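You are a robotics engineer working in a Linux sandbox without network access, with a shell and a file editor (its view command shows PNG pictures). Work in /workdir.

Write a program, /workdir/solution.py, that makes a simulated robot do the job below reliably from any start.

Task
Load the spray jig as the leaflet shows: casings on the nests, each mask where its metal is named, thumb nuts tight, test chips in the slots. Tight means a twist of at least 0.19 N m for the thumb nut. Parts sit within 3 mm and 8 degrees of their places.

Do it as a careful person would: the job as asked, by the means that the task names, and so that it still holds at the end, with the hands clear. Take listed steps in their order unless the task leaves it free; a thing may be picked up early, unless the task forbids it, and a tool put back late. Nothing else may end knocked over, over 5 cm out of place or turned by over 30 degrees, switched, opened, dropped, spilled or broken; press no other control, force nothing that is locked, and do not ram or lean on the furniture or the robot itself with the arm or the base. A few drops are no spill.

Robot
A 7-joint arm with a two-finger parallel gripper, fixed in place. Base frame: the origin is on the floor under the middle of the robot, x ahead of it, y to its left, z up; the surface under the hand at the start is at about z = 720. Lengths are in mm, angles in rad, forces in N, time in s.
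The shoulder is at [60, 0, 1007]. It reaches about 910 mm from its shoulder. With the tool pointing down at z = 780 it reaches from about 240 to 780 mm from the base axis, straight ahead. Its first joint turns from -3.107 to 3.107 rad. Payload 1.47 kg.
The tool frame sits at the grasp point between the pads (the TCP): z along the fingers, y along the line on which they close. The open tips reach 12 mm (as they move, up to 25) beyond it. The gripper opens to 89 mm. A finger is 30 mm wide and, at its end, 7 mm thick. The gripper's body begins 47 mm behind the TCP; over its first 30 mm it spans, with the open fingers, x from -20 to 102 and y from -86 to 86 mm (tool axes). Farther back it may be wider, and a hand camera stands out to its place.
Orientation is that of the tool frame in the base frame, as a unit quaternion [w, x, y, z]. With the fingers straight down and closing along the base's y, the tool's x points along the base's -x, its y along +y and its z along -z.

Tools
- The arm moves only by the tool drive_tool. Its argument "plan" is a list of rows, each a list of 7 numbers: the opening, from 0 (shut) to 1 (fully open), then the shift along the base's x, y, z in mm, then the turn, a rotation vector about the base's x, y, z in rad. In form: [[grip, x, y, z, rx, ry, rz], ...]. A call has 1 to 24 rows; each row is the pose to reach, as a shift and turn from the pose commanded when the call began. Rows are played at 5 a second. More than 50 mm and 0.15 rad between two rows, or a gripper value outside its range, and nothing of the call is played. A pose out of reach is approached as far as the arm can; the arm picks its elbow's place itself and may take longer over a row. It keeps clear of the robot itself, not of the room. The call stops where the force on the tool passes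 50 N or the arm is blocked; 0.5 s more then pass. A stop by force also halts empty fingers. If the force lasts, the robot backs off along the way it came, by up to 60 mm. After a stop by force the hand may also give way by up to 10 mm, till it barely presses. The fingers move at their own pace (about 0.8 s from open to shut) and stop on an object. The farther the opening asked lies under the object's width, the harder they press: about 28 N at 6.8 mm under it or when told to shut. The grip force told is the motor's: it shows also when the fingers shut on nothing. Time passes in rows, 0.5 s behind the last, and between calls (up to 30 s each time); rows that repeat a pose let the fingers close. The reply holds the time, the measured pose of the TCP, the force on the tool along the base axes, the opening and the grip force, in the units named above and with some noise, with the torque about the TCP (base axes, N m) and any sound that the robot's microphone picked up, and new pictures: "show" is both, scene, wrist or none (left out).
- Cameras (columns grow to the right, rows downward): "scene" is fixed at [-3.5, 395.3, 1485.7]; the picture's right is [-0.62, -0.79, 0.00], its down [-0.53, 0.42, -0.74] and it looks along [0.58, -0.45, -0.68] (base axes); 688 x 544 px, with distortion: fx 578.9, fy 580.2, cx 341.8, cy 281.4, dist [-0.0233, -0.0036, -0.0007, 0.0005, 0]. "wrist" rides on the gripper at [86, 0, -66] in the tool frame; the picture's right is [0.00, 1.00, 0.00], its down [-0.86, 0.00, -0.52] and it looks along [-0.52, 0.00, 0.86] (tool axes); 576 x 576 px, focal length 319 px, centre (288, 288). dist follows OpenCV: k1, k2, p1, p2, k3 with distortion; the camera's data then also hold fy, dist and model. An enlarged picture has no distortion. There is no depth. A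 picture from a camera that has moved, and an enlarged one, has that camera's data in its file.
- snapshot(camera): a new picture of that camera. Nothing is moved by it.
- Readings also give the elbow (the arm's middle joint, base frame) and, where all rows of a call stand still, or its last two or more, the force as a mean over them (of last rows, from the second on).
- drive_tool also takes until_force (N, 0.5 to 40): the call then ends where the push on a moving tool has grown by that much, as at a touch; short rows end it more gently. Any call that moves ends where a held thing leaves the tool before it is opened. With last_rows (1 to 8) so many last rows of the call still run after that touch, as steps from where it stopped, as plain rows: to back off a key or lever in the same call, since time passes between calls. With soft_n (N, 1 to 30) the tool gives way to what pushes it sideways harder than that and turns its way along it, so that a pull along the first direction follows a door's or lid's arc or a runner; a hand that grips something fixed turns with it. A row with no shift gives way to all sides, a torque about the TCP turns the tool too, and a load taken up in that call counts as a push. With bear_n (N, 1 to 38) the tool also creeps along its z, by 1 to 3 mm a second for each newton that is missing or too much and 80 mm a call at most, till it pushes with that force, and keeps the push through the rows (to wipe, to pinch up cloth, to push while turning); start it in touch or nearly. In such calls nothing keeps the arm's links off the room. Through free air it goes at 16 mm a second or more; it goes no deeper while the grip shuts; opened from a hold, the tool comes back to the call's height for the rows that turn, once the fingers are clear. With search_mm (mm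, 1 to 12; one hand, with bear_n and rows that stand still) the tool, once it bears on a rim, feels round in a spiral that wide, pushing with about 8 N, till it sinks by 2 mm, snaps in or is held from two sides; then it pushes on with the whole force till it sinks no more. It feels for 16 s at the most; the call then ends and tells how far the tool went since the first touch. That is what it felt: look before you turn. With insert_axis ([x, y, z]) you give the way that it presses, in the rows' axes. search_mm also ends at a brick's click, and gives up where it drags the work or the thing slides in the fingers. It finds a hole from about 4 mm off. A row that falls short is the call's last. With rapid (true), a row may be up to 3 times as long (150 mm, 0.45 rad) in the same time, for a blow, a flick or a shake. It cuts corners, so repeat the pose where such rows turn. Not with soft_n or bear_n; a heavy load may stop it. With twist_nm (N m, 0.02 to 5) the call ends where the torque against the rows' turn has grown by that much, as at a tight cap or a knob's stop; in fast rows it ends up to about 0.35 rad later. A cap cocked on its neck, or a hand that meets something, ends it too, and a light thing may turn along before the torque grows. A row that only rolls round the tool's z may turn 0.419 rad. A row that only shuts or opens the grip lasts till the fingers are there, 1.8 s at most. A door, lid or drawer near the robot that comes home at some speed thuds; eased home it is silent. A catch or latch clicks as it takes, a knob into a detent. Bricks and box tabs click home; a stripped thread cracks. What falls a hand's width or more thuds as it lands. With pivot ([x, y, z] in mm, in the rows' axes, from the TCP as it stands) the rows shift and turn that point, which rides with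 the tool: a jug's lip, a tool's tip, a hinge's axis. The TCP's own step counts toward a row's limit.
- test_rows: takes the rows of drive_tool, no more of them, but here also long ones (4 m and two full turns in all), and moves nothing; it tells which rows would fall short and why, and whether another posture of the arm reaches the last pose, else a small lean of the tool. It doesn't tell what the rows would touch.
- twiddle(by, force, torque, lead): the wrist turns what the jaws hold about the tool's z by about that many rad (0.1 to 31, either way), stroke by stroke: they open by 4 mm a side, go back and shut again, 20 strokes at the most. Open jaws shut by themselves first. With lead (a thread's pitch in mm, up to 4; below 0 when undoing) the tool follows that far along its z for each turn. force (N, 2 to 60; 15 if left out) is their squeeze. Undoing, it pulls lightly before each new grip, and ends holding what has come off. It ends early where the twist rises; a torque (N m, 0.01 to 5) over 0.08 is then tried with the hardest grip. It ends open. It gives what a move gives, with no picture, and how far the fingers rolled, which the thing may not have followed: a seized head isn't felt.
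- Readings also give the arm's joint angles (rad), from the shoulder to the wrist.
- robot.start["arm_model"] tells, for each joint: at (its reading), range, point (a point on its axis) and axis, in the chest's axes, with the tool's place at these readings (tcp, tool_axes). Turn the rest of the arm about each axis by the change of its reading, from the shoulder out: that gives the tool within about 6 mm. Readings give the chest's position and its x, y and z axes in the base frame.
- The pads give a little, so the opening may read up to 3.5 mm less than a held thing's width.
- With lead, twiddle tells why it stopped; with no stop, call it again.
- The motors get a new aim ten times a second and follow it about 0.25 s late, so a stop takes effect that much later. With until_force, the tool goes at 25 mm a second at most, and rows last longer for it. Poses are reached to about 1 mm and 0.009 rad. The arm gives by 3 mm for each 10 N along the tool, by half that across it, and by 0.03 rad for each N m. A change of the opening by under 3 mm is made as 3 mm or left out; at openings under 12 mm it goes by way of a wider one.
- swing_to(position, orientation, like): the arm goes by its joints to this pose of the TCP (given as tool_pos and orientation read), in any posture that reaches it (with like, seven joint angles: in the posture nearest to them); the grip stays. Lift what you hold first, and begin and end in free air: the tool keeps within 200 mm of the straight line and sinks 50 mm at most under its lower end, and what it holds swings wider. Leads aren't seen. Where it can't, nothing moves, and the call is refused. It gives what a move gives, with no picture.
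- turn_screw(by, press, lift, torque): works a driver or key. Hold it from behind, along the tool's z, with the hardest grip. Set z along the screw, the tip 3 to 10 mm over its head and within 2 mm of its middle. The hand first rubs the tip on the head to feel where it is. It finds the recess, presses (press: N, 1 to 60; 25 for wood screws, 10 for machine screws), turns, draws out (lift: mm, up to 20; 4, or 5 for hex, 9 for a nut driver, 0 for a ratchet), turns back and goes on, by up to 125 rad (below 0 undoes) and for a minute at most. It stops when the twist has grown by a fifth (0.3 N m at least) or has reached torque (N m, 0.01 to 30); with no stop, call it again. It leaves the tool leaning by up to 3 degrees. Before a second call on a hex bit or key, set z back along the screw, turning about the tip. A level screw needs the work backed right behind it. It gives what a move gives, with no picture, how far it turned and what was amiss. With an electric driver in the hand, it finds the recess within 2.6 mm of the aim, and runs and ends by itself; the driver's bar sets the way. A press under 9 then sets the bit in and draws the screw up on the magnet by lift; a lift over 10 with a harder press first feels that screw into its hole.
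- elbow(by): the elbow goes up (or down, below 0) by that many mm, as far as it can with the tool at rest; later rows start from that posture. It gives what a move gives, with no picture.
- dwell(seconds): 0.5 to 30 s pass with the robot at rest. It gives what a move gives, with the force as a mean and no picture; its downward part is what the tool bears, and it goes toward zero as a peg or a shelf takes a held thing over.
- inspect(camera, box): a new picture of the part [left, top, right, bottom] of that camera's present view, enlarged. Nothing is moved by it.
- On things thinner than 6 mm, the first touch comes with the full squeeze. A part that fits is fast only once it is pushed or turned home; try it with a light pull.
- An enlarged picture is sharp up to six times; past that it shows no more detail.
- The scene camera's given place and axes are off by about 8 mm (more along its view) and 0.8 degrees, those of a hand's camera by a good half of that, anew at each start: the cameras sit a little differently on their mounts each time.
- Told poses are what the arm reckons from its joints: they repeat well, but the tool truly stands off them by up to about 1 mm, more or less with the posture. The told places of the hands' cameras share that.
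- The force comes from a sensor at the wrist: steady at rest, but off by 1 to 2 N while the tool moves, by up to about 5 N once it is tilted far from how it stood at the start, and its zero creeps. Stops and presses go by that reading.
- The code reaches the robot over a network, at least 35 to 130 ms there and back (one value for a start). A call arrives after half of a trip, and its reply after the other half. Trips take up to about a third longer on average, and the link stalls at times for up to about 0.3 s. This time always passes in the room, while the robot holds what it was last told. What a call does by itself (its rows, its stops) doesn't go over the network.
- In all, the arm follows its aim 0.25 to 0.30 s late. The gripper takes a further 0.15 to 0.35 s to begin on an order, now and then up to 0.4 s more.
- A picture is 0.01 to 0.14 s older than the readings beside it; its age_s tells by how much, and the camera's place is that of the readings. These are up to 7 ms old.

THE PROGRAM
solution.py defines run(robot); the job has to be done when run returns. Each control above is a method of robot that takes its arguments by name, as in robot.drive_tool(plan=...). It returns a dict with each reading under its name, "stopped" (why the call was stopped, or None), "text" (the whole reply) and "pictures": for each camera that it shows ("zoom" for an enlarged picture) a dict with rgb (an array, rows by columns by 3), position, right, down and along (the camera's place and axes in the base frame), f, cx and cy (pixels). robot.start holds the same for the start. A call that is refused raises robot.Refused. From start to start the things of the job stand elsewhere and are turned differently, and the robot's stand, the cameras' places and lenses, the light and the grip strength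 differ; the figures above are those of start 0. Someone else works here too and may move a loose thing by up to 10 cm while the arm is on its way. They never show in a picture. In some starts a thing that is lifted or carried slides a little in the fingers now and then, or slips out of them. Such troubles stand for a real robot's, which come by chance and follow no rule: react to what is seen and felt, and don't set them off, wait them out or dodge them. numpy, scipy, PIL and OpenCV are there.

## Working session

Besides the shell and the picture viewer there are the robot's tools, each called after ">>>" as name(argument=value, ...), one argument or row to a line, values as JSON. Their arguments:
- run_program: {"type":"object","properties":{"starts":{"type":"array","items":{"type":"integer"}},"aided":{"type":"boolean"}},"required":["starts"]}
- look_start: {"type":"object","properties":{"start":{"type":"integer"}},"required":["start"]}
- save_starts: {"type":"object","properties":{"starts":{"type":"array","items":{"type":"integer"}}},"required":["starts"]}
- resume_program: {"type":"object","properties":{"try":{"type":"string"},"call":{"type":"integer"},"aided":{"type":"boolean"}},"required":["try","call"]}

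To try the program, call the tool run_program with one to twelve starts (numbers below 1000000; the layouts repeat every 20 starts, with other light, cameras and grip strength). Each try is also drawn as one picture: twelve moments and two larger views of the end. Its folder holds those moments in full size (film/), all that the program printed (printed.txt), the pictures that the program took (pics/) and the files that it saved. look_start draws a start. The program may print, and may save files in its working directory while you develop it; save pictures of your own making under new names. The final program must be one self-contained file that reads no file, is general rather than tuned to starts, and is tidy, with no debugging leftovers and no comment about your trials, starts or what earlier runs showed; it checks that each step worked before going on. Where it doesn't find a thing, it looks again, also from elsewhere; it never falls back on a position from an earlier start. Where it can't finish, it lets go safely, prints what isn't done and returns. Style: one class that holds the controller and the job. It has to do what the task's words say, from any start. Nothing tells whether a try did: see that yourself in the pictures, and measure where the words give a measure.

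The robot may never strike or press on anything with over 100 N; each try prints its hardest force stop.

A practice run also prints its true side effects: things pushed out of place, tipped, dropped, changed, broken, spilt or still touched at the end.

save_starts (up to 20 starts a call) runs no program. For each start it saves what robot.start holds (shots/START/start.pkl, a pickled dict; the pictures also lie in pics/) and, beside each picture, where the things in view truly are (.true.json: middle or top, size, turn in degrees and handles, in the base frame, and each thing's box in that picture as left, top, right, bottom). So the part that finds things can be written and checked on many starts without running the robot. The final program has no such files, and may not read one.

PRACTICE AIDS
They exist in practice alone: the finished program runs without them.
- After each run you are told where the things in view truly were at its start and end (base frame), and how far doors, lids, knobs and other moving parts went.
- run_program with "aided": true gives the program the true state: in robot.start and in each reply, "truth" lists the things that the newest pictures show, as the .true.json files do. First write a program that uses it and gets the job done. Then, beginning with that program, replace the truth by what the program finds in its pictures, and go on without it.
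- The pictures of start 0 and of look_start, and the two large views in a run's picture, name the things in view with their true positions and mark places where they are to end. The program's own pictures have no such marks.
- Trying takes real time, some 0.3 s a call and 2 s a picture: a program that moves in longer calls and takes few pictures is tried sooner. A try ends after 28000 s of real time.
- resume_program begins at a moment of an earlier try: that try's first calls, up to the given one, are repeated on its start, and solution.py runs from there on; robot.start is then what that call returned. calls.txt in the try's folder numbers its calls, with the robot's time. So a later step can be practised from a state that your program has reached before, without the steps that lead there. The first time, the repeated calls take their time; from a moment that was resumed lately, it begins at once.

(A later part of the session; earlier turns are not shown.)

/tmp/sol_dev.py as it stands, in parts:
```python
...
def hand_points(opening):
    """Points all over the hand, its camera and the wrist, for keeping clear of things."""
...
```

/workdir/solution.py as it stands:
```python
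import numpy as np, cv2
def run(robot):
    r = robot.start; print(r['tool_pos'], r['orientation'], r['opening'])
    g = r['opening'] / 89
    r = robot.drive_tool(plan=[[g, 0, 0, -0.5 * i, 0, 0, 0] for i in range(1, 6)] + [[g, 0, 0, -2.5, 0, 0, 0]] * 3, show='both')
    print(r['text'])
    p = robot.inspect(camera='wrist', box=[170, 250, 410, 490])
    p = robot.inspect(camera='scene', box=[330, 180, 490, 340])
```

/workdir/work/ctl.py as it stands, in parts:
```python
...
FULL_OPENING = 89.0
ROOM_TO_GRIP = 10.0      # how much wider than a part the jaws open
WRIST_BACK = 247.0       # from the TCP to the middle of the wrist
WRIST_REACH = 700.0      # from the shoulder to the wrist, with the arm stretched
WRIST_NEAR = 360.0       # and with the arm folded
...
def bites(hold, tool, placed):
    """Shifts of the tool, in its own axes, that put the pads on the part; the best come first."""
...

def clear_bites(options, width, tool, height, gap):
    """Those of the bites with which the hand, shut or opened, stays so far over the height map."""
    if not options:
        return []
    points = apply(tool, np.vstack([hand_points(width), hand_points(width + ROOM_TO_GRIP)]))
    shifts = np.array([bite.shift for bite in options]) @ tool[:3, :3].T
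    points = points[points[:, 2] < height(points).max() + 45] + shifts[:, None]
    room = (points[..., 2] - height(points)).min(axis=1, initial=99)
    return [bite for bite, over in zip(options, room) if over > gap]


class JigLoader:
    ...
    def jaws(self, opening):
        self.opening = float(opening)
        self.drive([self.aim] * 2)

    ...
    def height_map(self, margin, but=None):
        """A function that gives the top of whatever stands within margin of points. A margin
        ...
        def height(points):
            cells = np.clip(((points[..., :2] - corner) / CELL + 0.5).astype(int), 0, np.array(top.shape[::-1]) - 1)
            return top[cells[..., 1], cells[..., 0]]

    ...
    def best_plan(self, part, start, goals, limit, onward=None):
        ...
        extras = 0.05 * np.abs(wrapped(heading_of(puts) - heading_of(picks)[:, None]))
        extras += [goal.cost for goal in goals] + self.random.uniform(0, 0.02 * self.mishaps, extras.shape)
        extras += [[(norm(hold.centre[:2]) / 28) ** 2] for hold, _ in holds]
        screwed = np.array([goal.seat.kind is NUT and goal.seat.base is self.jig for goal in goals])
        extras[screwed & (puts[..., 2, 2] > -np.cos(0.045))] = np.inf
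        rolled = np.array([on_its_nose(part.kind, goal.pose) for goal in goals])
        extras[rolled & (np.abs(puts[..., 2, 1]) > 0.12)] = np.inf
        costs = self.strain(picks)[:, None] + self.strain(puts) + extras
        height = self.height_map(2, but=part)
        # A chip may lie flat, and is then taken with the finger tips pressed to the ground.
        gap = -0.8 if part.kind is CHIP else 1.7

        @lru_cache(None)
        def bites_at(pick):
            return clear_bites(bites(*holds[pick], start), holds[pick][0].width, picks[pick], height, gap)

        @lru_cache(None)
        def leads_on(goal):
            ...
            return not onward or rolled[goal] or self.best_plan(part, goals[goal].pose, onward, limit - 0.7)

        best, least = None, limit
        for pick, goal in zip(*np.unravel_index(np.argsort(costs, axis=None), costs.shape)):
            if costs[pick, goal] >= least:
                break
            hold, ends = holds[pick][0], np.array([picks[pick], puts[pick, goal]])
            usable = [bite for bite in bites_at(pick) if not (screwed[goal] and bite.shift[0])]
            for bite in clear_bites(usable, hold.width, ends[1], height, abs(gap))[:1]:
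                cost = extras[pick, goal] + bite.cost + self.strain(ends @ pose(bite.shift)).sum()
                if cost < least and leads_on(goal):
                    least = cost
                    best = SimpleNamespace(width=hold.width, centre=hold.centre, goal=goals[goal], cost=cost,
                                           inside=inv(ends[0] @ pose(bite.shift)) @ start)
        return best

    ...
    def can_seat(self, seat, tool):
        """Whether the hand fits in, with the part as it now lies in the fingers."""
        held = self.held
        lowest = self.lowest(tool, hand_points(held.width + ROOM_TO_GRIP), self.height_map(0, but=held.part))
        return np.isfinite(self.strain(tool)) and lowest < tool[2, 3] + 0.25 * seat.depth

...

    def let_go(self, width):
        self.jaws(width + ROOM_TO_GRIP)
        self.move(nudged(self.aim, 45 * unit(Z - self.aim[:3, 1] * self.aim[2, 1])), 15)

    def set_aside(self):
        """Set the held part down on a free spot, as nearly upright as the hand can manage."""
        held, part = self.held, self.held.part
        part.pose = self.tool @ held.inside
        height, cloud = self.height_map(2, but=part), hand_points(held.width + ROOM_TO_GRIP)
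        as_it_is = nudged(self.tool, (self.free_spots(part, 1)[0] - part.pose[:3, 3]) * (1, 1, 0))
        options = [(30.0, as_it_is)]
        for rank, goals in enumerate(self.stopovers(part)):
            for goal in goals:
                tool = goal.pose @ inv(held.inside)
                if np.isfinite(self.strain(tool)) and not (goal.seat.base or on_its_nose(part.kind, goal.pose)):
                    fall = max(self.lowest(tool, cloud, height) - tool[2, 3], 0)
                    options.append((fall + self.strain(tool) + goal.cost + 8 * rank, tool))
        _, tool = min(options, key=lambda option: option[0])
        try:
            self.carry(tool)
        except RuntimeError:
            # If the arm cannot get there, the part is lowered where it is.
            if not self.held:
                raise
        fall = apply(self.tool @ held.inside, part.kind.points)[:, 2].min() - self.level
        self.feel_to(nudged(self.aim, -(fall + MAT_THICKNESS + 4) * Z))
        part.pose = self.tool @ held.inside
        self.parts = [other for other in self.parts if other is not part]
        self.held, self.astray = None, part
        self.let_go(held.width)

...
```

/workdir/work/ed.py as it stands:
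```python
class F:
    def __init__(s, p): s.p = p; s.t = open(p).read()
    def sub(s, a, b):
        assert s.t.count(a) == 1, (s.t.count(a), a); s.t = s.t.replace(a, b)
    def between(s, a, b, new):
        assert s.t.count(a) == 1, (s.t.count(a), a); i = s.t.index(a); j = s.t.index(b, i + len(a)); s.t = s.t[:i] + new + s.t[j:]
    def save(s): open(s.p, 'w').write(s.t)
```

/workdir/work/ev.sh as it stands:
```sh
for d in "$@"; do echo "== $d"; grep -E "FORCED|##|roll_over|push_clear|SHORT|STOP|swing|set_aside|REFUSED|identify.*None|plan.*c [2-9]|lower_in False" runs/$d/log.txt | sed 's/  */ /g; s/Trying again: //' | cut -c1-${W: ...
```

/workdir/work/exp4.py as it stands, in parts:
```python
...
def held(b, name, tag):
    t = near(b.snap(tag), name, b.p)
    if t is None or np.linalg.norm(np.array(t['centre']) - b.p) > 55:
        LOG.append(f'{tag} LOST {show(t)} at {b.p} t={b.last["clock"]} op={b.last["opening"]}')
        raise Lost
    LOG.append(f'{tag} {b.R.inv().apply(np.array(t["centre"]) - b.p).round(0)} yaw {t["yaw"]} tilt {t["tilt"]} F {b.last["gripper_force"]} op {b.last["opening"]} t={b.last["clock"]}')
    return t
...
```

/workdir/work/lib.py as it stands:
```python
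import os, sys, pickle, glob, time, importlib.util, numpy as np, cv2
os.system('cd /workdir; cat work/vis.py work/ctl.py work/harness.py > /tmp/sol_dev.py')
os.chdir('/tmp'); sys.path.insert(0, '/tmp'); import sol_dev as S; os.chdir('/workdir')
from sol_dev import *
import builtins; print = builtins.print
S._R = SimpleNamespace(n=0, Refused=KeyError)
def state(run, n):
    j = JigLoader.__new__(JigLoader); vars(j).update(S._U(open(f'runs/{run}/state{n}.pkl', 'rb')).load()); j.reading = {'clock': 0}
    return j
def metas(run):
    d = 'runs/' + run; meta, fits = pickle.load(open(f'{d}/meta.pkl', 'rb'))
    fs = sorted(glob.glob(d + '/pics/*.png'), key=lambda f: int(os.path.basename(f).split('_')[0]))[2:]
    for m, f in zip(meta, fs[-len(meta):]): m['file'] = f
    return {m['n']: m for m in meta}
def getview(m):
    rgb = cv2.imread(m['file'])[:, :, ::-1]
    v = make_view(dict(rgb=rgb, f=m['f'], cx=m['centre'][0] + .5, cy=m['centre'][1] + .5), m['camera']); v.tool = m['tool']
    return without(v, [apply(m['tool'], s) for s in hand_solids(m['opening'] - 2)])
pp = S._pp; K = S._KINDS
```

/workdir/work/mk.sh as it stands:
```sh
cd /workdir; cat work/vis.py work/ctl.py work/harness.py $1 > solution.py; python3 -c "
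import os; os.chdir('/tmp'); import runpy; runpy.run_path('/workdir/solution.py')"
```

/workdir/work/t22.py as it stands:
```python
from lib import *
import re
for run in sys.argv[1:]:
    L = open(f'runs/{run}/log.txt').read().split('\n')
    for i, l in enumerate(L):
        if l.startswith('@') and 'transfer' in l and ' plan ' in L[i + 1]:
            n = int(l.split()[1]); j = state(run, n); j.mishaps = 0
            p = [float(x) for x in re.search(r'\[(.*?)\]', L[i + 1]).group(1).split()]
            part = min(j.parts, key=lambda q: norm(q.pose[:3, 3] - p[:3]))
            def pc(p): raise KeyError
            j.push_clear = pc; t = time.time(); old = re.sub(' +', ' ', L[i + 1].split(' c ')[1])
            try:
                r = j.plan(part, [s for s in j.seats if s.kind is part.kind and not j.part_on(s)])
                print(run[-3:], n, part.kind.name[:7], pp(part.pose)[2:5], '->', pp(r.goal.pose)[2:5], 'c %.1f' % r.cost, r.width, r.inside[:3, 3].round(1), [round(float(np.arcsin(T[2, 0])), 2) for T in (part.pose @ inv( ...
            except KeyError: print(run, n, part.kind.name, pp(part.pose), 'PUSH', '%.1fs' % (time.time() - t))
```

```bash
cd /workdir; python3 - <<'E'
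import sys; sys.path.insert(0, 'work')
from ed import F
c = F('work/ctl.py')
c.sub("ROOM_TO_GRIP = 10.0      # how much wider than a part the jaws open\n", "ROOM_TO_GRIP = 10.0      # how much wider than a part the jaws open\nROOM_TO_LET_GO = 7.0\n")
c.sub('''def clear_bites(options, width, tool, height, gap):
    """Those of the bites with which the hand, shut or opened, stays so far over the height map."""''',
'''def clear_bites(options, width, room, tool, height, gap):
    """Those of the bites with which the hand, shut or opened by room, stays so far over the height map."""''')
c.sub("hand_points(width), hand_points(width + ROOM_TO_GRIP)]))", "hand_points(width), hand_points(width + room)]))")
c.sub("    room = (points[..., 2] - height(points)).min(axis=1, initial=99)\n    return [bite for bite, over in zip(options, room) if over > gap]",
      "    gaps = (points[..., 2] - height(points)).min(axis=1, initial=99)\n    return [bite for bite, least in zip(options, gaps) if least > gap]")
c.sub("        height = self.height_map(2, but=part)\n        # A chip", "        height, exact = self.height_map(2, but=part), self.height_map(0, but=part)\n        # A chip")
c.sub("            return clear_bites(bites(*holds[pick], start), holds[pick][0].width, picks[pick], height, gap)",
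      "            hold, tool = holds[pick]\n            return clear_bites(bites(hold, tool, start), hold.width, ROOM_TO_GRIP, tool, height, gap)")
c.sub("clear_bites(usable, hold.width, ends[1], height, abs(gap))", "clear_bites(usable, hold.width, ROOM_TO_LET_GO, ends[1], exact, abs(gap))")
c.sub("hand_points(held.width + ROOM_TO_GRIP), self.height_map(0", "hand_points(held.width + ROOM_TO_LET_GO), self.height_map(0")
c.sub("    def let_go(self, width):\n        self.jaws(width + ROOM_TO_GRIP)", "    def let_go(self, width):\n        self.jaws(max(self.opening, width + ROOM_TO_LET_GO))")
c.sub("height, cloud = self.height_map(2, but=part), hand_points(held.width + ROOM_TO_GRIP)", "height, cloud = self.height_map(2, but=part), hand_points(held.width + ROOM_TO_LET_GO)")
c.save()
E
cd work; sed -i "s/old = re.sub(' +', ' ', L\[i + 1\].split(' c ')\[1\])/old = re.sub(' +', ' ', L[i + 1].split(' c ')[-1])/; s/old\[:9\]/old[:7]/" t22.py; python3 t22.py 027_start16 027_start33 033_start116 2>/dev/null | sed 's/  */ /g'
```

```text
t16 29 casing [735.4 0. 0. ] -> [749.9 0. 0. ] c -0.4 30.1 [-3.9 -4.3 19.6] [-0.0, -0.0] | old 48/29 p [-3.9 -4.3 19.6]
t16 52 casing [735.4 0. 0. ] -> [750.3 0. 0. ] c -0.5 30.1 [-3.9 4.3 19.6] [-0.0, -0.0] | old 84/52 p [-3.9 4.3 19.6]
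t16 76 casing [735.4 0. 0. ] -> [749.8 0. 0. ] c -0.3 30.1 [-2. 4.3 19.9] [0.08, 0.08] | old 116/76 [-2. 4.3 19.9]
t16 100 casing [735.4 0. 0. ] -> [749.8 0. 0. ] c -0.5 30.1 [ 3.9 4.3 19.6] [-0.0, -0.0] | old 147/100 [ 3.9 -4.3 19.6]
t16 123 casing [735.4 0. 0. ] -> [749.8 0. 0. ] c -0.4 30.1 [-3.9 -4.3 19.6] [-0.0, -0.0] | old 180/123 [-3.9 -4.3 19.6]
t16 147 casing [735.4 0. 0. ] -> [750. 0. 0.] c 0.2 30.1 [-7.9 4.3 20.3] [0.16, 0.16] | old 212/147 [-1.9 4.3 21.3]
t16 173 copper [738.9 0. 0. ] -> [748.9 0. 0. ] c -1.2 54 [ 0. 0. 14.9] [-0.0, -0.0] | old 245/173 [ 0. 0. 16.9]
t16 194 brass m [738.9 0. 0. ] -> [749.2 0. 0. ] c -0.6 54 [-0.3 0. 15.9] [0.16, 0.16] | old 276/194 [-0.3 0. 18.9]
t16 218 steel m [738.9 0. 0. ] -> [749.2 0. 0. ] c 0.6 54 [17.6 0. 26.6] [0.4, 0.4] | old 308/218 [-3.9 -0. 21.7]
t16 244 thumb n [735.9 0. 0. ] -> [774.1 0. 0. ] c -1.3 26 [-0. 0. 21.8] [-0.0, -0.0] | old 345/244 [-0. 0. 21.8]
t16 288 thumb n [735.9 0. 0. ] -> [773.4 0. 0. ] c -1.2 26 [ 0. -0. 21.8] [-0.0, -0.0] | old 580/288 [ 0. -0. 21.8]
t16 334 thumb n [735.9 0. 0. ] -> [773.8 0. 0. ] c -1.2 26 [ 0. 0. 21.8] [-0.0, -0.0] | old 818/334 [ 0. 0. 21.8]
t16 385 test ch [750.7 0. 0. ] -> [760. 0. 0.] c -1.0 24 [ 0. 0. 28.9] [-0.0, -0.0] | old 1055/38 [ 0. 0. 28.9]
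t16 408 test ch [750.7 0. 0. ] -> [760.1 0. 0. ] c -0.8 24 [ 0. 0. 28.9] [-0.0, -0.0] | old 1089/40 [ 0. 0. 28.9]
t16 500 test ch [729.4 -90. 0. ] -> [760.3 0. 0. ] c 5.0 24 [-1.6 -0. 31.4] [-0.48, 1.09] | old 1195/50 [-3.6 -0. 34.5]
t16 592 test ch [729.4 -90. 0. ] -> [760. 180. 0.] c 5.0 24 [-5.1 -0. 31.6] [-0.4, 1.17] | old 1307/59 [-3.6 0. 34.5]
t33 27 casing [735.7 0. 0. ] -> [750.2 0. 0. ] c -0.4 30.1 [-3.9 -4.3 19.6] [-0.0, -0.0] | old 46/27 p [-3.9 -4.3 19.6]
t33 50 casing [735.7 -0. -0. ] -> [750.2 0. 0. ] c -0.6 30.1 [-3.9 4.3 19.6] [-0.0, 0.0] | old 94/50 p [-3.9 -4.3 19.6]
t33 73 casing [735.7 0. 0. ] -> [750. 0. 0.] c -0.5 30.1 [-3.9 4.3 19.6] [-0.0, -0.0] | old 124/73 [-3.9 4.3 19.6]
t33 96 casing [735.7 0. 0. ] -> [750.2 0. 0. ] c -0.3 30.1 [-2. 4.3 19.9] [0.08, 0.08] | old 155/96 [-2. 4.3 19.9]
t33 120 casing [735.7 0. 0. ] -> [750.3 0. 0. ] c -0.5 30.1 [ 3.9 4.3 19.6] [-0.0, -0.0] | old 186/120 [ 3.9 -4.3 19.6]
t33 143 casing [735.7 0. 0. ] -> [750.7 0. 0. ] c -0.4 30.1 [-3.9 -4.3 19.6] [-0.0, -0.0] | old 220/143 [-3.9 -4.3 19.6]
t33 165 casing [735.7 0. 0. ] -> [750.3 0. 0. ] c 0.2 30.1 [-7.9 4.3 20.3] [0.16, 0.16] | old 252/165 [-1.9 4.3 21.3]
t33 192 copper [739.2 0. 0. ] -> [749.1 0. 0. ] c -1.2 54 [-0. 0. 14.9] [-0.0, -0.0] | old 287/192 [-0. 0. 15.9]
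t33 211 brass m [739.2 0. 0. ] -> [749.3 0. 0. ] c -0.6 54 [-0.3 0. 15.9] [0.16, 0.16] | old 313/211 [-0.3 0. 18.9]
t33 235 steel m [739.2 0. 0. ] -> [749.3 0. 0. ] c 0.6 54 [17.6 0. 26.6] [0.4, 0.4] | old 346/235 [-3.9 0. 21.7]
t33 261 thumb n [736.2 0. 0. ] -> [774.3 0. 0. ] c -1.3 26 [ 0. -0. 20.8] [-0.0, -0.0] | old 383/261 [ 0. -0. 20.8]
t33 305 thumb n [736.2 0. 0. ] -> [774.6 0. 0. ] c -1.2 26 [ 0. 0. 20.8] [-0.0, -0.0] | old 618/305 [ 0. 0. 20.8]
t33 348 thumb n [736.2 0. 0. ] -> [774.7 0. 0. ] c -1.2 26 [ 0. -0. 20.8] [-0.0, -0.0] | old 840/348 [ 0. -0. 20.8]
t33 393 test ch [750.8 0. 0. ] -> [760. 0. 0.] c -1.0 24 [ 0. -0. 28.9] [-0.0, -0.0] | old 1064/39 [ 0. -0. 28.9]
t33 416 test ch [750.8 0. 0. ] -> [760.2 0. 0. ] c -0.8 24 [ 0. 0. 28.9] [-0.0, -0.0] | old 1096/41 [ 0. 0. 28.9]
116 37 casing [735.4 0. 0. ] -> [749.9 0. 0. ] c -0.4 30.1 [-3.9 -4.3 19.6] [-0.0, -0.0] | old -0.4 30 [-3.9 -4.3 19.6]
116 58 casing [755.5 0.2 17.3] -> [749.9 0. 0. ] c 0.2 32 [-17.5 0. 17.4] [0.32, 0.02] | old 0.2 32 [-20.5 0. 18.4]
116 78 casing [735.4 -0. -0. ] -> [749.8 0. 0. ] c -0.6 30.1 [-3.9 -4.3 19.6] [-0.0, -0.0] | old -0.6 30 [-3.9 -4.3 19.6]
116 100 casing [735.4 180. -0. ] -> [735.4 180. 0. ] c 0.2 30.1 [ 3.9 -4.3 21.6] [-0.0, -0.0] | old 0.2 30. [ 3.9 -4.3 21.6]
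116 132 casing [ 735.4 -180. -0. ] -> [745.4 180. 64.3] c 4.2 32 [-3.9 0. 27.6] [0.72, -0.4] | old 4.3 32 [-3.9 0. 27.6]
116 161 casing [735.4 -0. 0. ] -> [749.5 0. 0. ] c -0.5 30.1 [-3.9 -4.3 19.6] [-0.0, -0.0] | old -0.4 30 [-3.9 -4.3 19.6]
116 183 casing [735.4 0. 0. ] -> [750.2 0. 0. ] c -0.3 30.1 [-2. 4.3 19.9] [0.08, 0.08] | old -0.3 30 [-2. 4.3 19.9]
116 207 casing [749.2 174.2 -9.9] -> [ 735.4 -180. 0. ] c 0.8 30.1 [-6.9 4.3 21.5] [-0.16, 0.04] | old 0.8 30. [-7.1 4.3 21.1]
116 237 casing [735.4 180. 0. ] -> [745.4 180. 64.3] c 4.0 32 [-4.4 0. 25.1] [-0.32, 0.8] | old 4.0 32 [-4.4 0. 25.1]
116 256 casing [735.4 180. -0. ] -> [745.4 180. 64.3] c 4.0 32 [-4.4 -0. 25.1] [-0.32, 0.8] | old 4.0 32 [-7.8 -0. 24.5]
116 287 casing [735.4 0. 0. ] -> [749.8 0. 0. ] c -0.6 30.1 [ 3.9 4.3 19.6] [-0.0, 0.0] | old -0.4 30 [ 0.9 4.3 19.6]
116 309 casing [735.4 0. 0. ] -> [750.2 0. 0. ] c -0.5 30.1 [ 3.9 4.3 19.6] [-0.0, -0.0] | old -0.5 30 [ 3.9 -4.3 19.6]
116 331 casing [ 735.4 -180. 0. ] -> [735.4 180. 0. ] c 0.8 35.5 [-4.3 2.1 22.3] [-0.0, 0.0] | old 0.8 35. [-4.3 2.1 22.3]
116 361 casing [ 735.4 -180. 0. ] -> [ 745.4 -180. 64.3] c 4.4 32 [-3.9 0. 27.6] [0.72, -0.4] | old 4.5 32 [-4.4 0. 25.1]
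116 392 casing [735.4 -0. 0. ] -> [749.8 0. 0. ] c -0.7 30.1 [ 3.9 -4.3 19.6] [-0.0, 0.0] | old -0.5 30 [ 3.9 -4.3 19.6]
116 415 casing [735.4 0. 0. ] -> [750. 0. 0.] c -0.6 30.1 [-3.9 -4.3 19.6] [-0.0, -0.0] | old -0.4 30 [-3.9 4.3 19.6]
116 437 casing [735.4 0. 0. ] -> [749.8 0. 0. ] c 0.2 30.1 [-7.9 4.3 20.3] [0.16, 0.16] | old 0.3 30. [-1.9 4.3 21.3]
```

```bash
cd /workdir; (cat work/h_drop.py; echo "WHAT='chip'; DROPS=3; QUIET=1; SEED=5; LIMIT=22") > work/_x.py; sh work/mk.sh work/_x.py
```

```text
(no output)
```

>>> run_program(
  starts=[123,125,126,127],
)

```text
start 123: the program ran to its end; ended at 1188 s after 536 calls; force stops 0; side effects: none; picture: runs/037_start123/film.png
truly, at the start (base frame, mm): white casing middle [725.0, 290.0, 735.0], turned -82.0 degrees; white casing middle [725.0, 220.0, 735.0], turned -100.0 degrees; white casing middle [655.0, 290.0, 735.0], turned -87.0 degrees; white casing middle [655.0, 220.0, 735.0], turned 82.0 degrees; white casing middle [585.0, 290.0, 735.0], turned 95.0 degrees; white casing middle [585.0, 220.0, 735.0], turned 86.0 degrees; brass spray mask middle [665.0, -402.0, 739.0], turned -88.0 degrees; steel spray mask middle [665.0, -487.0, 739.0], turned -92.0 degrees; copper spray mask middle [665.0, -317.0, 739.0], turned -89.0 degrees; test chip middle [510.0, 280.0, 751.0], turned -90.0 degrees; test chip middle [510.0, 230.0, 751.0], turned -90.0 degrees; thumb nut middle [540.0, -315.0, 736.0], turned -90.0 degrees; thumb nut middle [540.0, -377.0, 736.0], turned -90.0 degrees; thumb nut middle [540.0, -439.0, 736.0], turned -90.0 degrees; spray jig board middle [625.0, -95.0, 733.0], turned -90.0 degrees; spray jig middle [625.0, -105.0, 747.0], turned -90.0 degrees
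truly, at the end (base frame, mm): white casing middle [725.0, 290.0, 735.0], turned -82.0 degrees; white casing middle [725.0, 220.0, 735.0], turned -100.0 degrees; white casing middle [655.0, 290.0, 735.0], turned -87.0 degrees; white casing middle [655.0, 220.0, 735.0], turned 82.0 degrees; white casing middle [585.0, 290.0, 735.0], turned 95.0 degrees; white casing middle [585.0, 220.0, 735.0], turned 86.0 degrees; brass spray mask middle [630.0, -20.0, 749.0], turned -90.0 degrees; steel spray mask middle [630.0, -105.0, 749.0], turned -90.0 degrees; copper spray mask middle [630.0, -191.0, 749.0], turned -90.0 degrees; test chip middle [619.0, -155.0, 748.0], turned -90.0 degrees; test chip middle [630.0, -241.0, 760.0], turned 180.0 degrees; thumb nut middle [540.0, -315.0, 736.0], turned -90.0 degrees; thumb nut middle [540.0, -377.0, 736.0], turned -90.0 degrees; thumb nut middle [540.0, -439.0, 736.0], turned -90.0 degrees; spray jig middle [625.0, -105.0, 747.0], turned -90.0 degrees; spray jig board middle [625.0, -95.0, 733.0], turned -90.0 degrees
Giving up: the test chip had to be pushed clear to be gripped
Not done: test chip

start 125: the program ran to its end; ended at 1496 s after 662 calls; force stops 0; side effects: none; picture: runs/037_start125/film.png
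truly, at the start (base frame, mm): white casing middle [725.0, 290.0, 735.0], turned -82.0 degrees; white casing middle [725.0, 220.0, 735.0], turned -100.0 degrees; white casing middle [655.0, 290.0, 735.0], turned -87.0 degrees; white casing middle [655.0, 220.0, 735.0], turned 82.0 degrees; white casing middle [585.0, 290.0, 735.0], turned 95.0 degrees; white casing middle [585.0, 220.0, 735.0], turned 86.0 degrees; brass spray mask middle [665.0, -402.0, 739.0], turned -88.0 degrees; steel spray mask middle [665.0, -487.0, 739.0], turned -92.0 degrees; copper spray mask middle [665.0, -317.0, 739.0], turned -89.0 degrees; test chip middle [510.0, 280.0, 751.0], turned -90.0 degrees; test chip middle [510.0, 230.0, 751.0], turned -90.0 degrees; thumb nut middle [540.0, -315.0, 736.0], turned -90.0 degrees; thumb nut middle [540.0, -377.0, 736.0], turned -90.0 degrees; thumb nut middle [540.0, -439.0, 736.0], turned -90.0 degrees; spray jig board middle [625.0, -95.0, 733.0], turned -90.0 degrees; spray jig middle [625.0, -105.0, 747.0], turned -90.0 degrees
truly, at the end (base frame, mm): white casing middle [725.0, 290.0, 735.0], turned -82.0 degrees; white casing middle [725.0, 220.0, 735.0], turned -100.0 degrees; white casing middle [655.0, 290.0, 735.0], turned -87.0 degrees; white casing middle [655.0, 220.0, 735.0], turned 82.0 degrees; white casing middle [585.0, 290.0, 735.0], turned 95.0 degrees; white casing middle [585.0, 220.0, 735.0], turned 86.0 degrees; brass spray mask middle [630.0, -20.0, 749.0], turned -90.0 degrees; steel spray mask middle [630.0, -104.0, 749.0], turned -90.0 degrees; copper spray mask middle [631.0, -189.0, 749.0], turned -90.0 degrees; test chip middle [510.0, 280.0, 751.0], turned -90.0 degrees; test chip middle [592.0,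 -228.0, 739.0], turned -90.0 degrees; thumb nut middle [540.0, -315.0, 736.0], turned -90.0 degrees; thumb nut middle [540.0, -377.0, 736.0], turned -90.0 degrees; thumb nut middle [540.0, -439.0, 736.0], turned -90.0 degrees; spray jig middle [625.0, -105.0, 747.0], turned -90.0 degrees; spray jig board middle [625.0, -95.0, 733.0], turned -90.0 degrees
Giving up: the test chip had to be pushed clear to be gripped
Not done: test chip, test chip

start 126: the program ran to its end; ended at 1002 s after 599 calls; force stops 0; side effects: none; picture: runs/037_start126/film.png
truly, at the start (base frame, mm): white casing middle [725.0, 290.0, 735.0], turned -82.0 degrees; white casing middle [725.0, 220.0, 735.0], turned -100.0 degrees; white casing middle [655.0, 290.0, 735.0], turned -87.0 degrees; white casing middle [655.0, 220.0, 735.0], turned 82.0 degrees; white casing middle [585.0, 290.0, 735.0], turned 95.0 degrees; white casing middle [585.0, 220.0, 735.0], turned 86.0 degrees; brass spray mask middle [665.0, -402.0, 739.0], turned -88.0 degrees; steel spray mask middle [665.0, -487.0, 739.0], turned -92.0 degrees; copper spray mask middle [665.0, -317.0, 739.0], turned -89.0 degrees; test chip middle [510.0, 280.0, 751.0], turned -90.0 degrees; test chip middle [510.0, 230.0, 751.0], turned -90.0 degrees; thumb nut middle [540.0, -315.0, 736.0], turned -90.0 degrees; thumb nut middle [540.0, -377.0, 736.0], turned -90.0 degrees; thumb nut middle [540.0, -439.0, 736.0], turned -90.0 degrees
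truly, at the end (base frame, mm): white casing middle [725.0, 290.0, 735.0], turned -82.0 degrees; white casing middle [725.0, 220.0, 735.0], turned -100.0 degrees; white casing middle [655.0, 290.0, 735.0], turned -87.0 degrees; white casing middle [655.0, 220.0, 735.0], turned 82.0 degrees; white casing middle [585.0, 290.0, 735.0], turned 95.0 degrees; white casing middle [585.0, 220.0, 735.0], turned 86.0 degrees; brass spray mask middle [630.0, -20.0, 749.0], turned -90.0 degrees; steel spray mask middle [630.0, -105.0, 749.0], turned -90.0 degrees; copper spray mask middle [630.0, -190.0, 749.0], turned -90.0 degrees; test chip middle [630.0, 31.0, 760.0], turned -180.0 degrees; test chip middle [630.0, -242.0, 760.0], turned -180.0 degrees; thumb nut middle [540.0, -315.0, 736.0], turned -90.0 degrees; thumb nut middle [540.0, -377.0, 736.0], turned -90.0 degrees; thumb nut middle [540.0, -439.0, 736.0], turned -90.0 degrees; spray jig middle [625.0, -105.0, 747.0], turned -90.0 degrees; spray jig board middle [625.0, -95.0, 733.0], turned -90.0 degrees
The jig is loaded.

start 127: the program ran to its end; ended at 753 s after 470 calls; force stops 0; side effects: none; picture: runs/037_start127/film.png
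truly, at the start (base frame, mm): white casing middle [725.0, 290.0, 735.0], turned -82.0 degrees; white casing middle [725.0, 220.0, 735.0], turned -100.0 degrees; white casing middle [655.0, 290.0, 735.0], turned -87.0 degrees; white casing middle [655.0, 220.0, 735.0], turned 82.0 degrees; white casing middle [585.0, 290.0, 735.0], turned 95.0 degrees; white casing middle [585.0, 220.0, 735.0], turned 86.0 degrees; brass spray mask middle [665.0, -402.0, 739.0], turned -88.0 degrees; steel spray mask middle [665.0, -487.0, 739.0], turned -92.0 degrees; copper spray mask middle [665.0, -317.0, 739.0], turned -89.0 degrees; test chip middle [510.0, 280.0, 751.0], turned -90.0 degrees; test chip middle [510.0, 230.0, 751.0], turned -90.0 degrees; thumb nut middle [540.0, -315.0, 736.0], turned -90.0 degrees; thumb nut middle [540.0, -377.0, 736.0], turned -90.0 degrees; thumb nut middle [540.0, -439.0, 736.0], turned -90.0 degrees
truly, at the end (base frame, mm): white casing middle [725.0, 290.0, 735.0], turned -82.0 degrees; white casing middle [725.0, 220.0, 735.0], turned -100.0 degrees; white casing middle [655.0, 290.0, 735.0], turned -87.0 degrees; white casing middle [655.0, 220.0, 735.0], turned 82.0 degrees; white casing middle [585.0, 290.0, 735.0], turned 95.0 degrees; white casing middle [585.0, 220.0, 735.0], turned 86.0 degrees; brass spray mask middle [631.0, -20.0, 749.0], turned -90.0 degrees; steel spray mask middle [630.0, -105.0, 749.0], turned -91.0 degrees; copper spray mask middle [631.0, -190.0, 749.0], turned -90.0 degrees; test chip middle [630.0, -242.0, 760.0], turned 0.0 degrees; test chip middle [630.0, 32.0, 760.0], turned -180.0 degrees; thumb nut middle [540.0, -315.0, 736.0], turned -90.0 degrees; thumb nut middle [540.0, -377.0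, 736.0], turned -90.0 degrees; thumb nut middle [540.0, -439.0, 736.0], turned -90.0 degrees; spray jig middle [625.0, -105.0, 747.0], turned -90.0 degrees; spray jig board middle [625.0, -95.0, 733.0], turned -90.0 degrees
The jig is loaded.
```

```bash
cd /workdir; grep -h calibrate runs/037*/log.txt | sed 's/  */ /g'; W=150 sh work/ev.sh 037_start123 037_start125 | grep -v swing | head -110
```

```text
33/19 calibrate True [ 629.5 -105.3 726.5 0. 0. -0. ] [ 90.5 -2. -70.1 -31.4 -0. 90. ] []
33/19 calibrate True [ 631.9 -106.8 729.6 0. 0. -0.1] [ 89.3 -0.5 -71.5 -31.8 -0.3 89.7] []
32/19 calibrate True [ 630.2 -104.1 727.3 0. 0. 0.1] [ 86. 2.3 -62. -31.2 -0.1 89.5] []
30/19 calibrate True [ 630. -104.9 727.3 0. 0. 0. ] [ 89.5 -1.7 -62.9 -31. -0.4 90.4] []
== 037_start123
STOP [579.8, 44.5, 854.9] [0.1, 0.2, 0.4] stopped in row 8: the held thing left the tool; the commanded pose is now the measured one
## the test chip slipped out of the fingers
194/120 plan test chip [586.7 95.5 728. 90. -0. -97.8] -> [ 629.4 31.7 758.3 -180. 0. -180. ] c 4.8 24 [ 0. 0. -12.] in [-1.6 0. 31.4] head/lean [(-0.
FORCED test chip [ 627.5 -171.2 785.6 117.9 0.3 -89.8]
## forced drop
229/141 plan test chip [ 651.3 -171.8 759.7 -90. -0. 19.2] -> [ 629.4 -242.1 758.2 0. 0. -0.1] c 4.0 24 [ 0. 0. 12.] in [-7.7 0. 38.1] head/lean [(-1.
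256/156 lower_in False [ 0.41 -0.03 15.55] [0.0, 0.3, 0.9]
## the test chip does not sit right
284/176 identify test chip [ 629. -242. 737.] None [0.56 0.52 0.43 0.4 0.39 0.38]
340/192 identify test chip [ 469. -445. 737.] None [0.59 0.58 0.57 0.56 0.54 0.53]
364/201 identify test chip [710. 324. 737.] None [0.51 0.48 0.47 0.46 0.45 0.44]
381/207 identify test chip [584. 319. 737.] None [0.4 0.38 0.37 0.36 0.33 0.32]
FORCED test chip [ 641.5 -183.6 795.5 -46.8 0.3 72.2]
## forced drop
## the test chip slipped out of the fingers
493/258 push_clear [ 555.3 -152. 750.9 -65.3 -28.6 -129.7] [ 558.9 -152.2 777.5 -180. -0.1 -0.1]
## the test chip had to be pushed clear to be gripped
528/272 push_clear [ 549.9 -153.9 747.3 -89.1 54.4 90.6] [ 556.1 -154.2 781.3 180. 0.1 -0.2]
## the test chip had to be pushed clear to be gripped
562/286 push_clear [ 550.3 -154. 747.2 -90.5 -54.3 -89.8] [ 556.6 -154.1 781.6 180. 0. 0. ]
## the test chip had to be pushed clear to be gripped
595/300 push_clear [ 553.4 -153.7 747.1 90.4 54.4 90.1] [ 561.6 -153.9 781.5 179.9 0.1 -0.2]
## the test chip had to be pushed clear to be gripped
629/314 push_clear [ 550.1 -154.5 747.2 -90.2 -54.5 -89.9] [ 556. -154.5 781.6 -179.9 0.2 0.1]
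## the test chip had to be pushed clear to be gripped
664/328 push_clear [ 550. -153.7 746.9 -90.1 -54.6 -90.1] [ 547.9 -154. 784.2 -179.8 0. -90. ]
## the test chip had to be pushed clear to be gripped
696/342 push_clear [ 550.5 -154.4 747.8 -90.1 -54.1 -90.1] [ 556.5 -154.1 781.4 179.9 0. 0.1]
## the test chip had to be pushed clear to be gripped
730/356 push_clear [ 550.9 -153.7 746.9 -89.4 54.5 90.3] [ 556.4 -153.8 781.7 -180. 0. -0.3]
## the test chip had to be pushed clear to be gripped
764/370 push_clear [ 692.9 -153.9 747.4 89.3 -54.3 -89.5] [ 690.2 -153.6 781.6 179.9 -0.1 0.1]
## the test chip had to be pushed clear to be gripped
797/384 push_clear [ 550.8 -154.6 748.3 -91.1 53.1 89.3] [ 556.6 -154.2 781.7 -180. 0.1 0.3]
## the test chip had to be pushed clear to be gripped
832/398 push_clear [ 692.9 -153.7 747.1 -89.5 54. 90.2] [ 690.3 -154.6 781.1 179.9 0. 0.1]
## the test chip had to be pushed clear to be gripped
867/412 push_clear [ 553.1 -154.3 746.4 89. 52.2 89.5] [ 553.1 -154.5 783.8 179.8 0. -90. ]
## the test chip had to be pushed clear to be gripped
899/426 push_clear [ 550.1 -154.3 747.8 -89.6 53.6 89.9] [ 556.1 -153.9 781.3 -179.8 0.1 0. ]
## the test chip had to be pushed clear to be gripped
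933/440 push_clear [ 549.8 -153.7 747. 90.3 54. 90.1] [ 556.6 -154. 781.2 -179.9 0. 0. ]
## the test chip had to be pushed clear to be gripped
967/454 push_clear [ 550.5 -154. 747. 89.4 -53.9 -89.7] [ 557. -154.1 781. -179.9 0.1 -0.2]
## the test chip had to be pushed clear to be gripped
982/463 identify test chip [ 550. -154. 737.] None [0.41 0.38 0.31 0.27 0.26 0.25]
1038/479 identify test chip [ 469. -444. 737.] None [0.62 0.57 0.56 0.55 0.54 0.53]
1062/488 identify test chip [716. 325. 737.] None [0.49 0.45 0.44 0.43 0.42 0.38]
1080/494 identify test chip [630. 19. 737.] None [0.21 0.2 0.11 0.04 0.03 0.02]
1116/505 push_clear [ 550.3 -154.9 747. -90.8 51.2 89.6] [ 556.6 -154.9 783.7 -180. -0.3 -0.1]
## the test chip had to be pushed clear to be gripped
1151/519 push_clear [ 550. -154.6 746.9 -90. -54.3 -90.1] [ 556. -154.5 781.6 180. 0. -0.1]
## the test chip had to be pushed clear to be gripped
1184/533 push_clear [ 553. -153.5 747.4 90.2 54.5 90. ] [ 560.9 -153.8 781.6 -179.8 0.1 -0.2]
## the test chip had to be pushed clear to be gripped
## Giving up: the test chip had to be pushed clear to be gripped
## Not done: test chip
== 037_start125
## the brass mask has shifted in the fingers
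123/78 set_aside [507.2 110.3 740.7 -0.2 -0.2 0. ]
FORCED test chip [672.6 23.2 791.5 -18.1 0. 102.8]
## forced drop
256/161 push_clear [686.9 9.9 753.1 -89. -90. 86.2] [ 663.9 10.4 787.8 -179.8 0.1 0.1]
## the test chip had to be pushed clear to be gripped
271/170 identify test chip [687. 10. 740.] None [0.59 0.58 0.43 0.35 0.33 0.31]
328/186 identify test chip [ 476. -451. 740.] None [0.73 0.67 0.66 0.63 0.6 0.59]
349/193 identify test chip [719. 326. 740.] None [0.46 0.44 0.43 0.42 0.41 0.4 ]
366/199 identify test chip [589. 326. 740.] None [0.39 0.34 0.32 0.31 0.3 0.29]
384/205 identify test chip [ 632. -205. 740.] None [0.33 0.26 0.21 0.18 0.17 0.15]
401/211 identify test chip [ 633. -107. 740.] None [0.39 0.27 0.25 0.23 0.18 0.14]
438/224 push_clear [674.6 60.1 751.4 5.4 -54.5 0.8] [672.2 66.5 787.2 180. 0. 22.6]
## the test chip had to be pushed clear to be gripped
474/238 push_clear [677.1 57.7 744.4 57.3 0.3 -92.3] [685.8 39. 766.2 179.9 0.2 -67.2]
## the test chip had to be pushed clear to be gripped
518/266 lower_in False [-0.24 0.23 2.72] [-0.4, 0.8, 0.4]
## the test chip was set down to be gripped anew
542/279 plan test chip [659.2 123.3 731.1 -90. -0. 58.8] -> [ 632. -243.5 761.7 0. 0. -0.1] c 4.1 24 [ 0. 0. 12.] in [-6.8 -0. 36.7] head/lean [(-0.54
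## the fingers met something beside the test chip
578/298 plan test chip [658.9 122.6 731.1 -90. -0. 58.7] -> [ 632. -245.6 761.4 0. 0. -0.1] c 4.1 24 [ 0. 0. 12.] in [-6.8 0. 36.7] head/lean [(-0.55,
FORCED test chip [ 607.9 -249.4 798. -20.7 0.5 90.1]
## forced drop
636/325 push_clear [ 583.8 -232.4 742. -90. 0. 90.1] [ 596.7 -260.9 766.4 179.9 0.2 -67.7]
## the test chip had to be pushed clear to be gripped
649/334 identify test chip [ 584. -232. 740.] None [0.41 0.39 0.3 0.27 0.23 0.21]
701/348 identify test chip [ 475. -443. 740.] None [0.67 0.65 0.63 0.61 0.6 0.58]
720/354 identify test chip [715. 326. 740.] None [0.46 0.44 0.43 0.42 0.38 0.31]
736/360 identify test chip [586. 325. 740.] None [0.45 0.36 0.35 0.34 0.32 0.31]
754/366 identify test chip [ 632. -206. 740.] None [0.45 0.35 0.34 0.24 0.19 0.17]
771/372 identify test chip [ 633. -108. 740.] None [0.25 0.24 0.19 0.15 0.1 0.03]
787/378 identify test chip [633. -7. 740.] None [0.39 0.31 0.29 0.26 0.25 0.23]
836/394 identify test chip [ 641. -225. 740.] None [0.4 0.31 0.3 0.28 0.21 0.19]
853/400 identify test chip [ 468. -466. 740.] None [0.71 0.7 0.47 0.46 0.45 0.41]
872/407 identify test chip [660. 327. 740.] None [0.53 0.48 0.43 0.39 0.35 0.34]
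890/413 identify test chip [ 632. -207. 740.] None [0.55 0.47 0.42 0.33 0.28 0.26]
906/419 identify test chip [ 633. -108. 740.] None [ 0.21 0.18 0.1 -0.27 -0.67 -0.74]
922/425 identify test chip [633. -7. 740.] None [0.31 0.28 0.23 0.21 0.13 0.06]
## the test chip is not as it was
## the test chip is not as it was
1010/467 identify test chip [513. 230. 740.] None [0.38 0.35 0.28 0.14 0.13 0.12]
1063/481 identify test chip [ 475. -443. 740.] None [0.7 0.67 0.66 0.65 0.64 0.63]
1081/487 identify test chip [721. 326. 740.] None [0.53 0.52 0.44 0.43 0.41 0.38]
1098/493 identify test chip [590. 326. 740.] None [0.42 0.33 0.31 0.3 0.26 0.24]
1118/501 plan test chip [ 586.5 -234.6 741.9 -90. 0. 103.7] -> [ 632.1 -244.7 762.2 0. 0. -0.3] c 4.7 24 [ 0. 0. 12.] in [-7.7 0. 38.1] head/lean [(0.
## the fingers did not close on the test chip
1175/524 push_clear [ 587.5 -224.9 743.6 90. 0. 80.4] [ 600. -254.8 769.1 179.9 0.1 -67.8]
## the test chip had to be pushed clear to be gripped
1204/537 push_clear [ 596.7 -235.8 741.9 -90. -0. 83.1] [ 555.1 -236.1 766.1 179.9 -0.1 0. ]
## the test chip had to be pushed clear to be gripped
1235/550 push_clear [ 596.6 -236.2 742. 90. -0. 83.9] [ 554.6 -236.2 766.2 -179.9 0. -0.3]
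```

```bash
cd /workdir/work; python3 - <<'E' 2>/dev/null
from lib import *
ims = []
for r in ('037_start123', '037_start125'):
    M = metas(r); ks = sorted(M)[-3:]; ims.append(np.hstack([cv2.resize(cv2.imread(M[n]['file']), (576, 576)) for n in ks]))
cv2.imwrite('work/v.png', np.vstack(ims))
E
```

```text
(no output)
```

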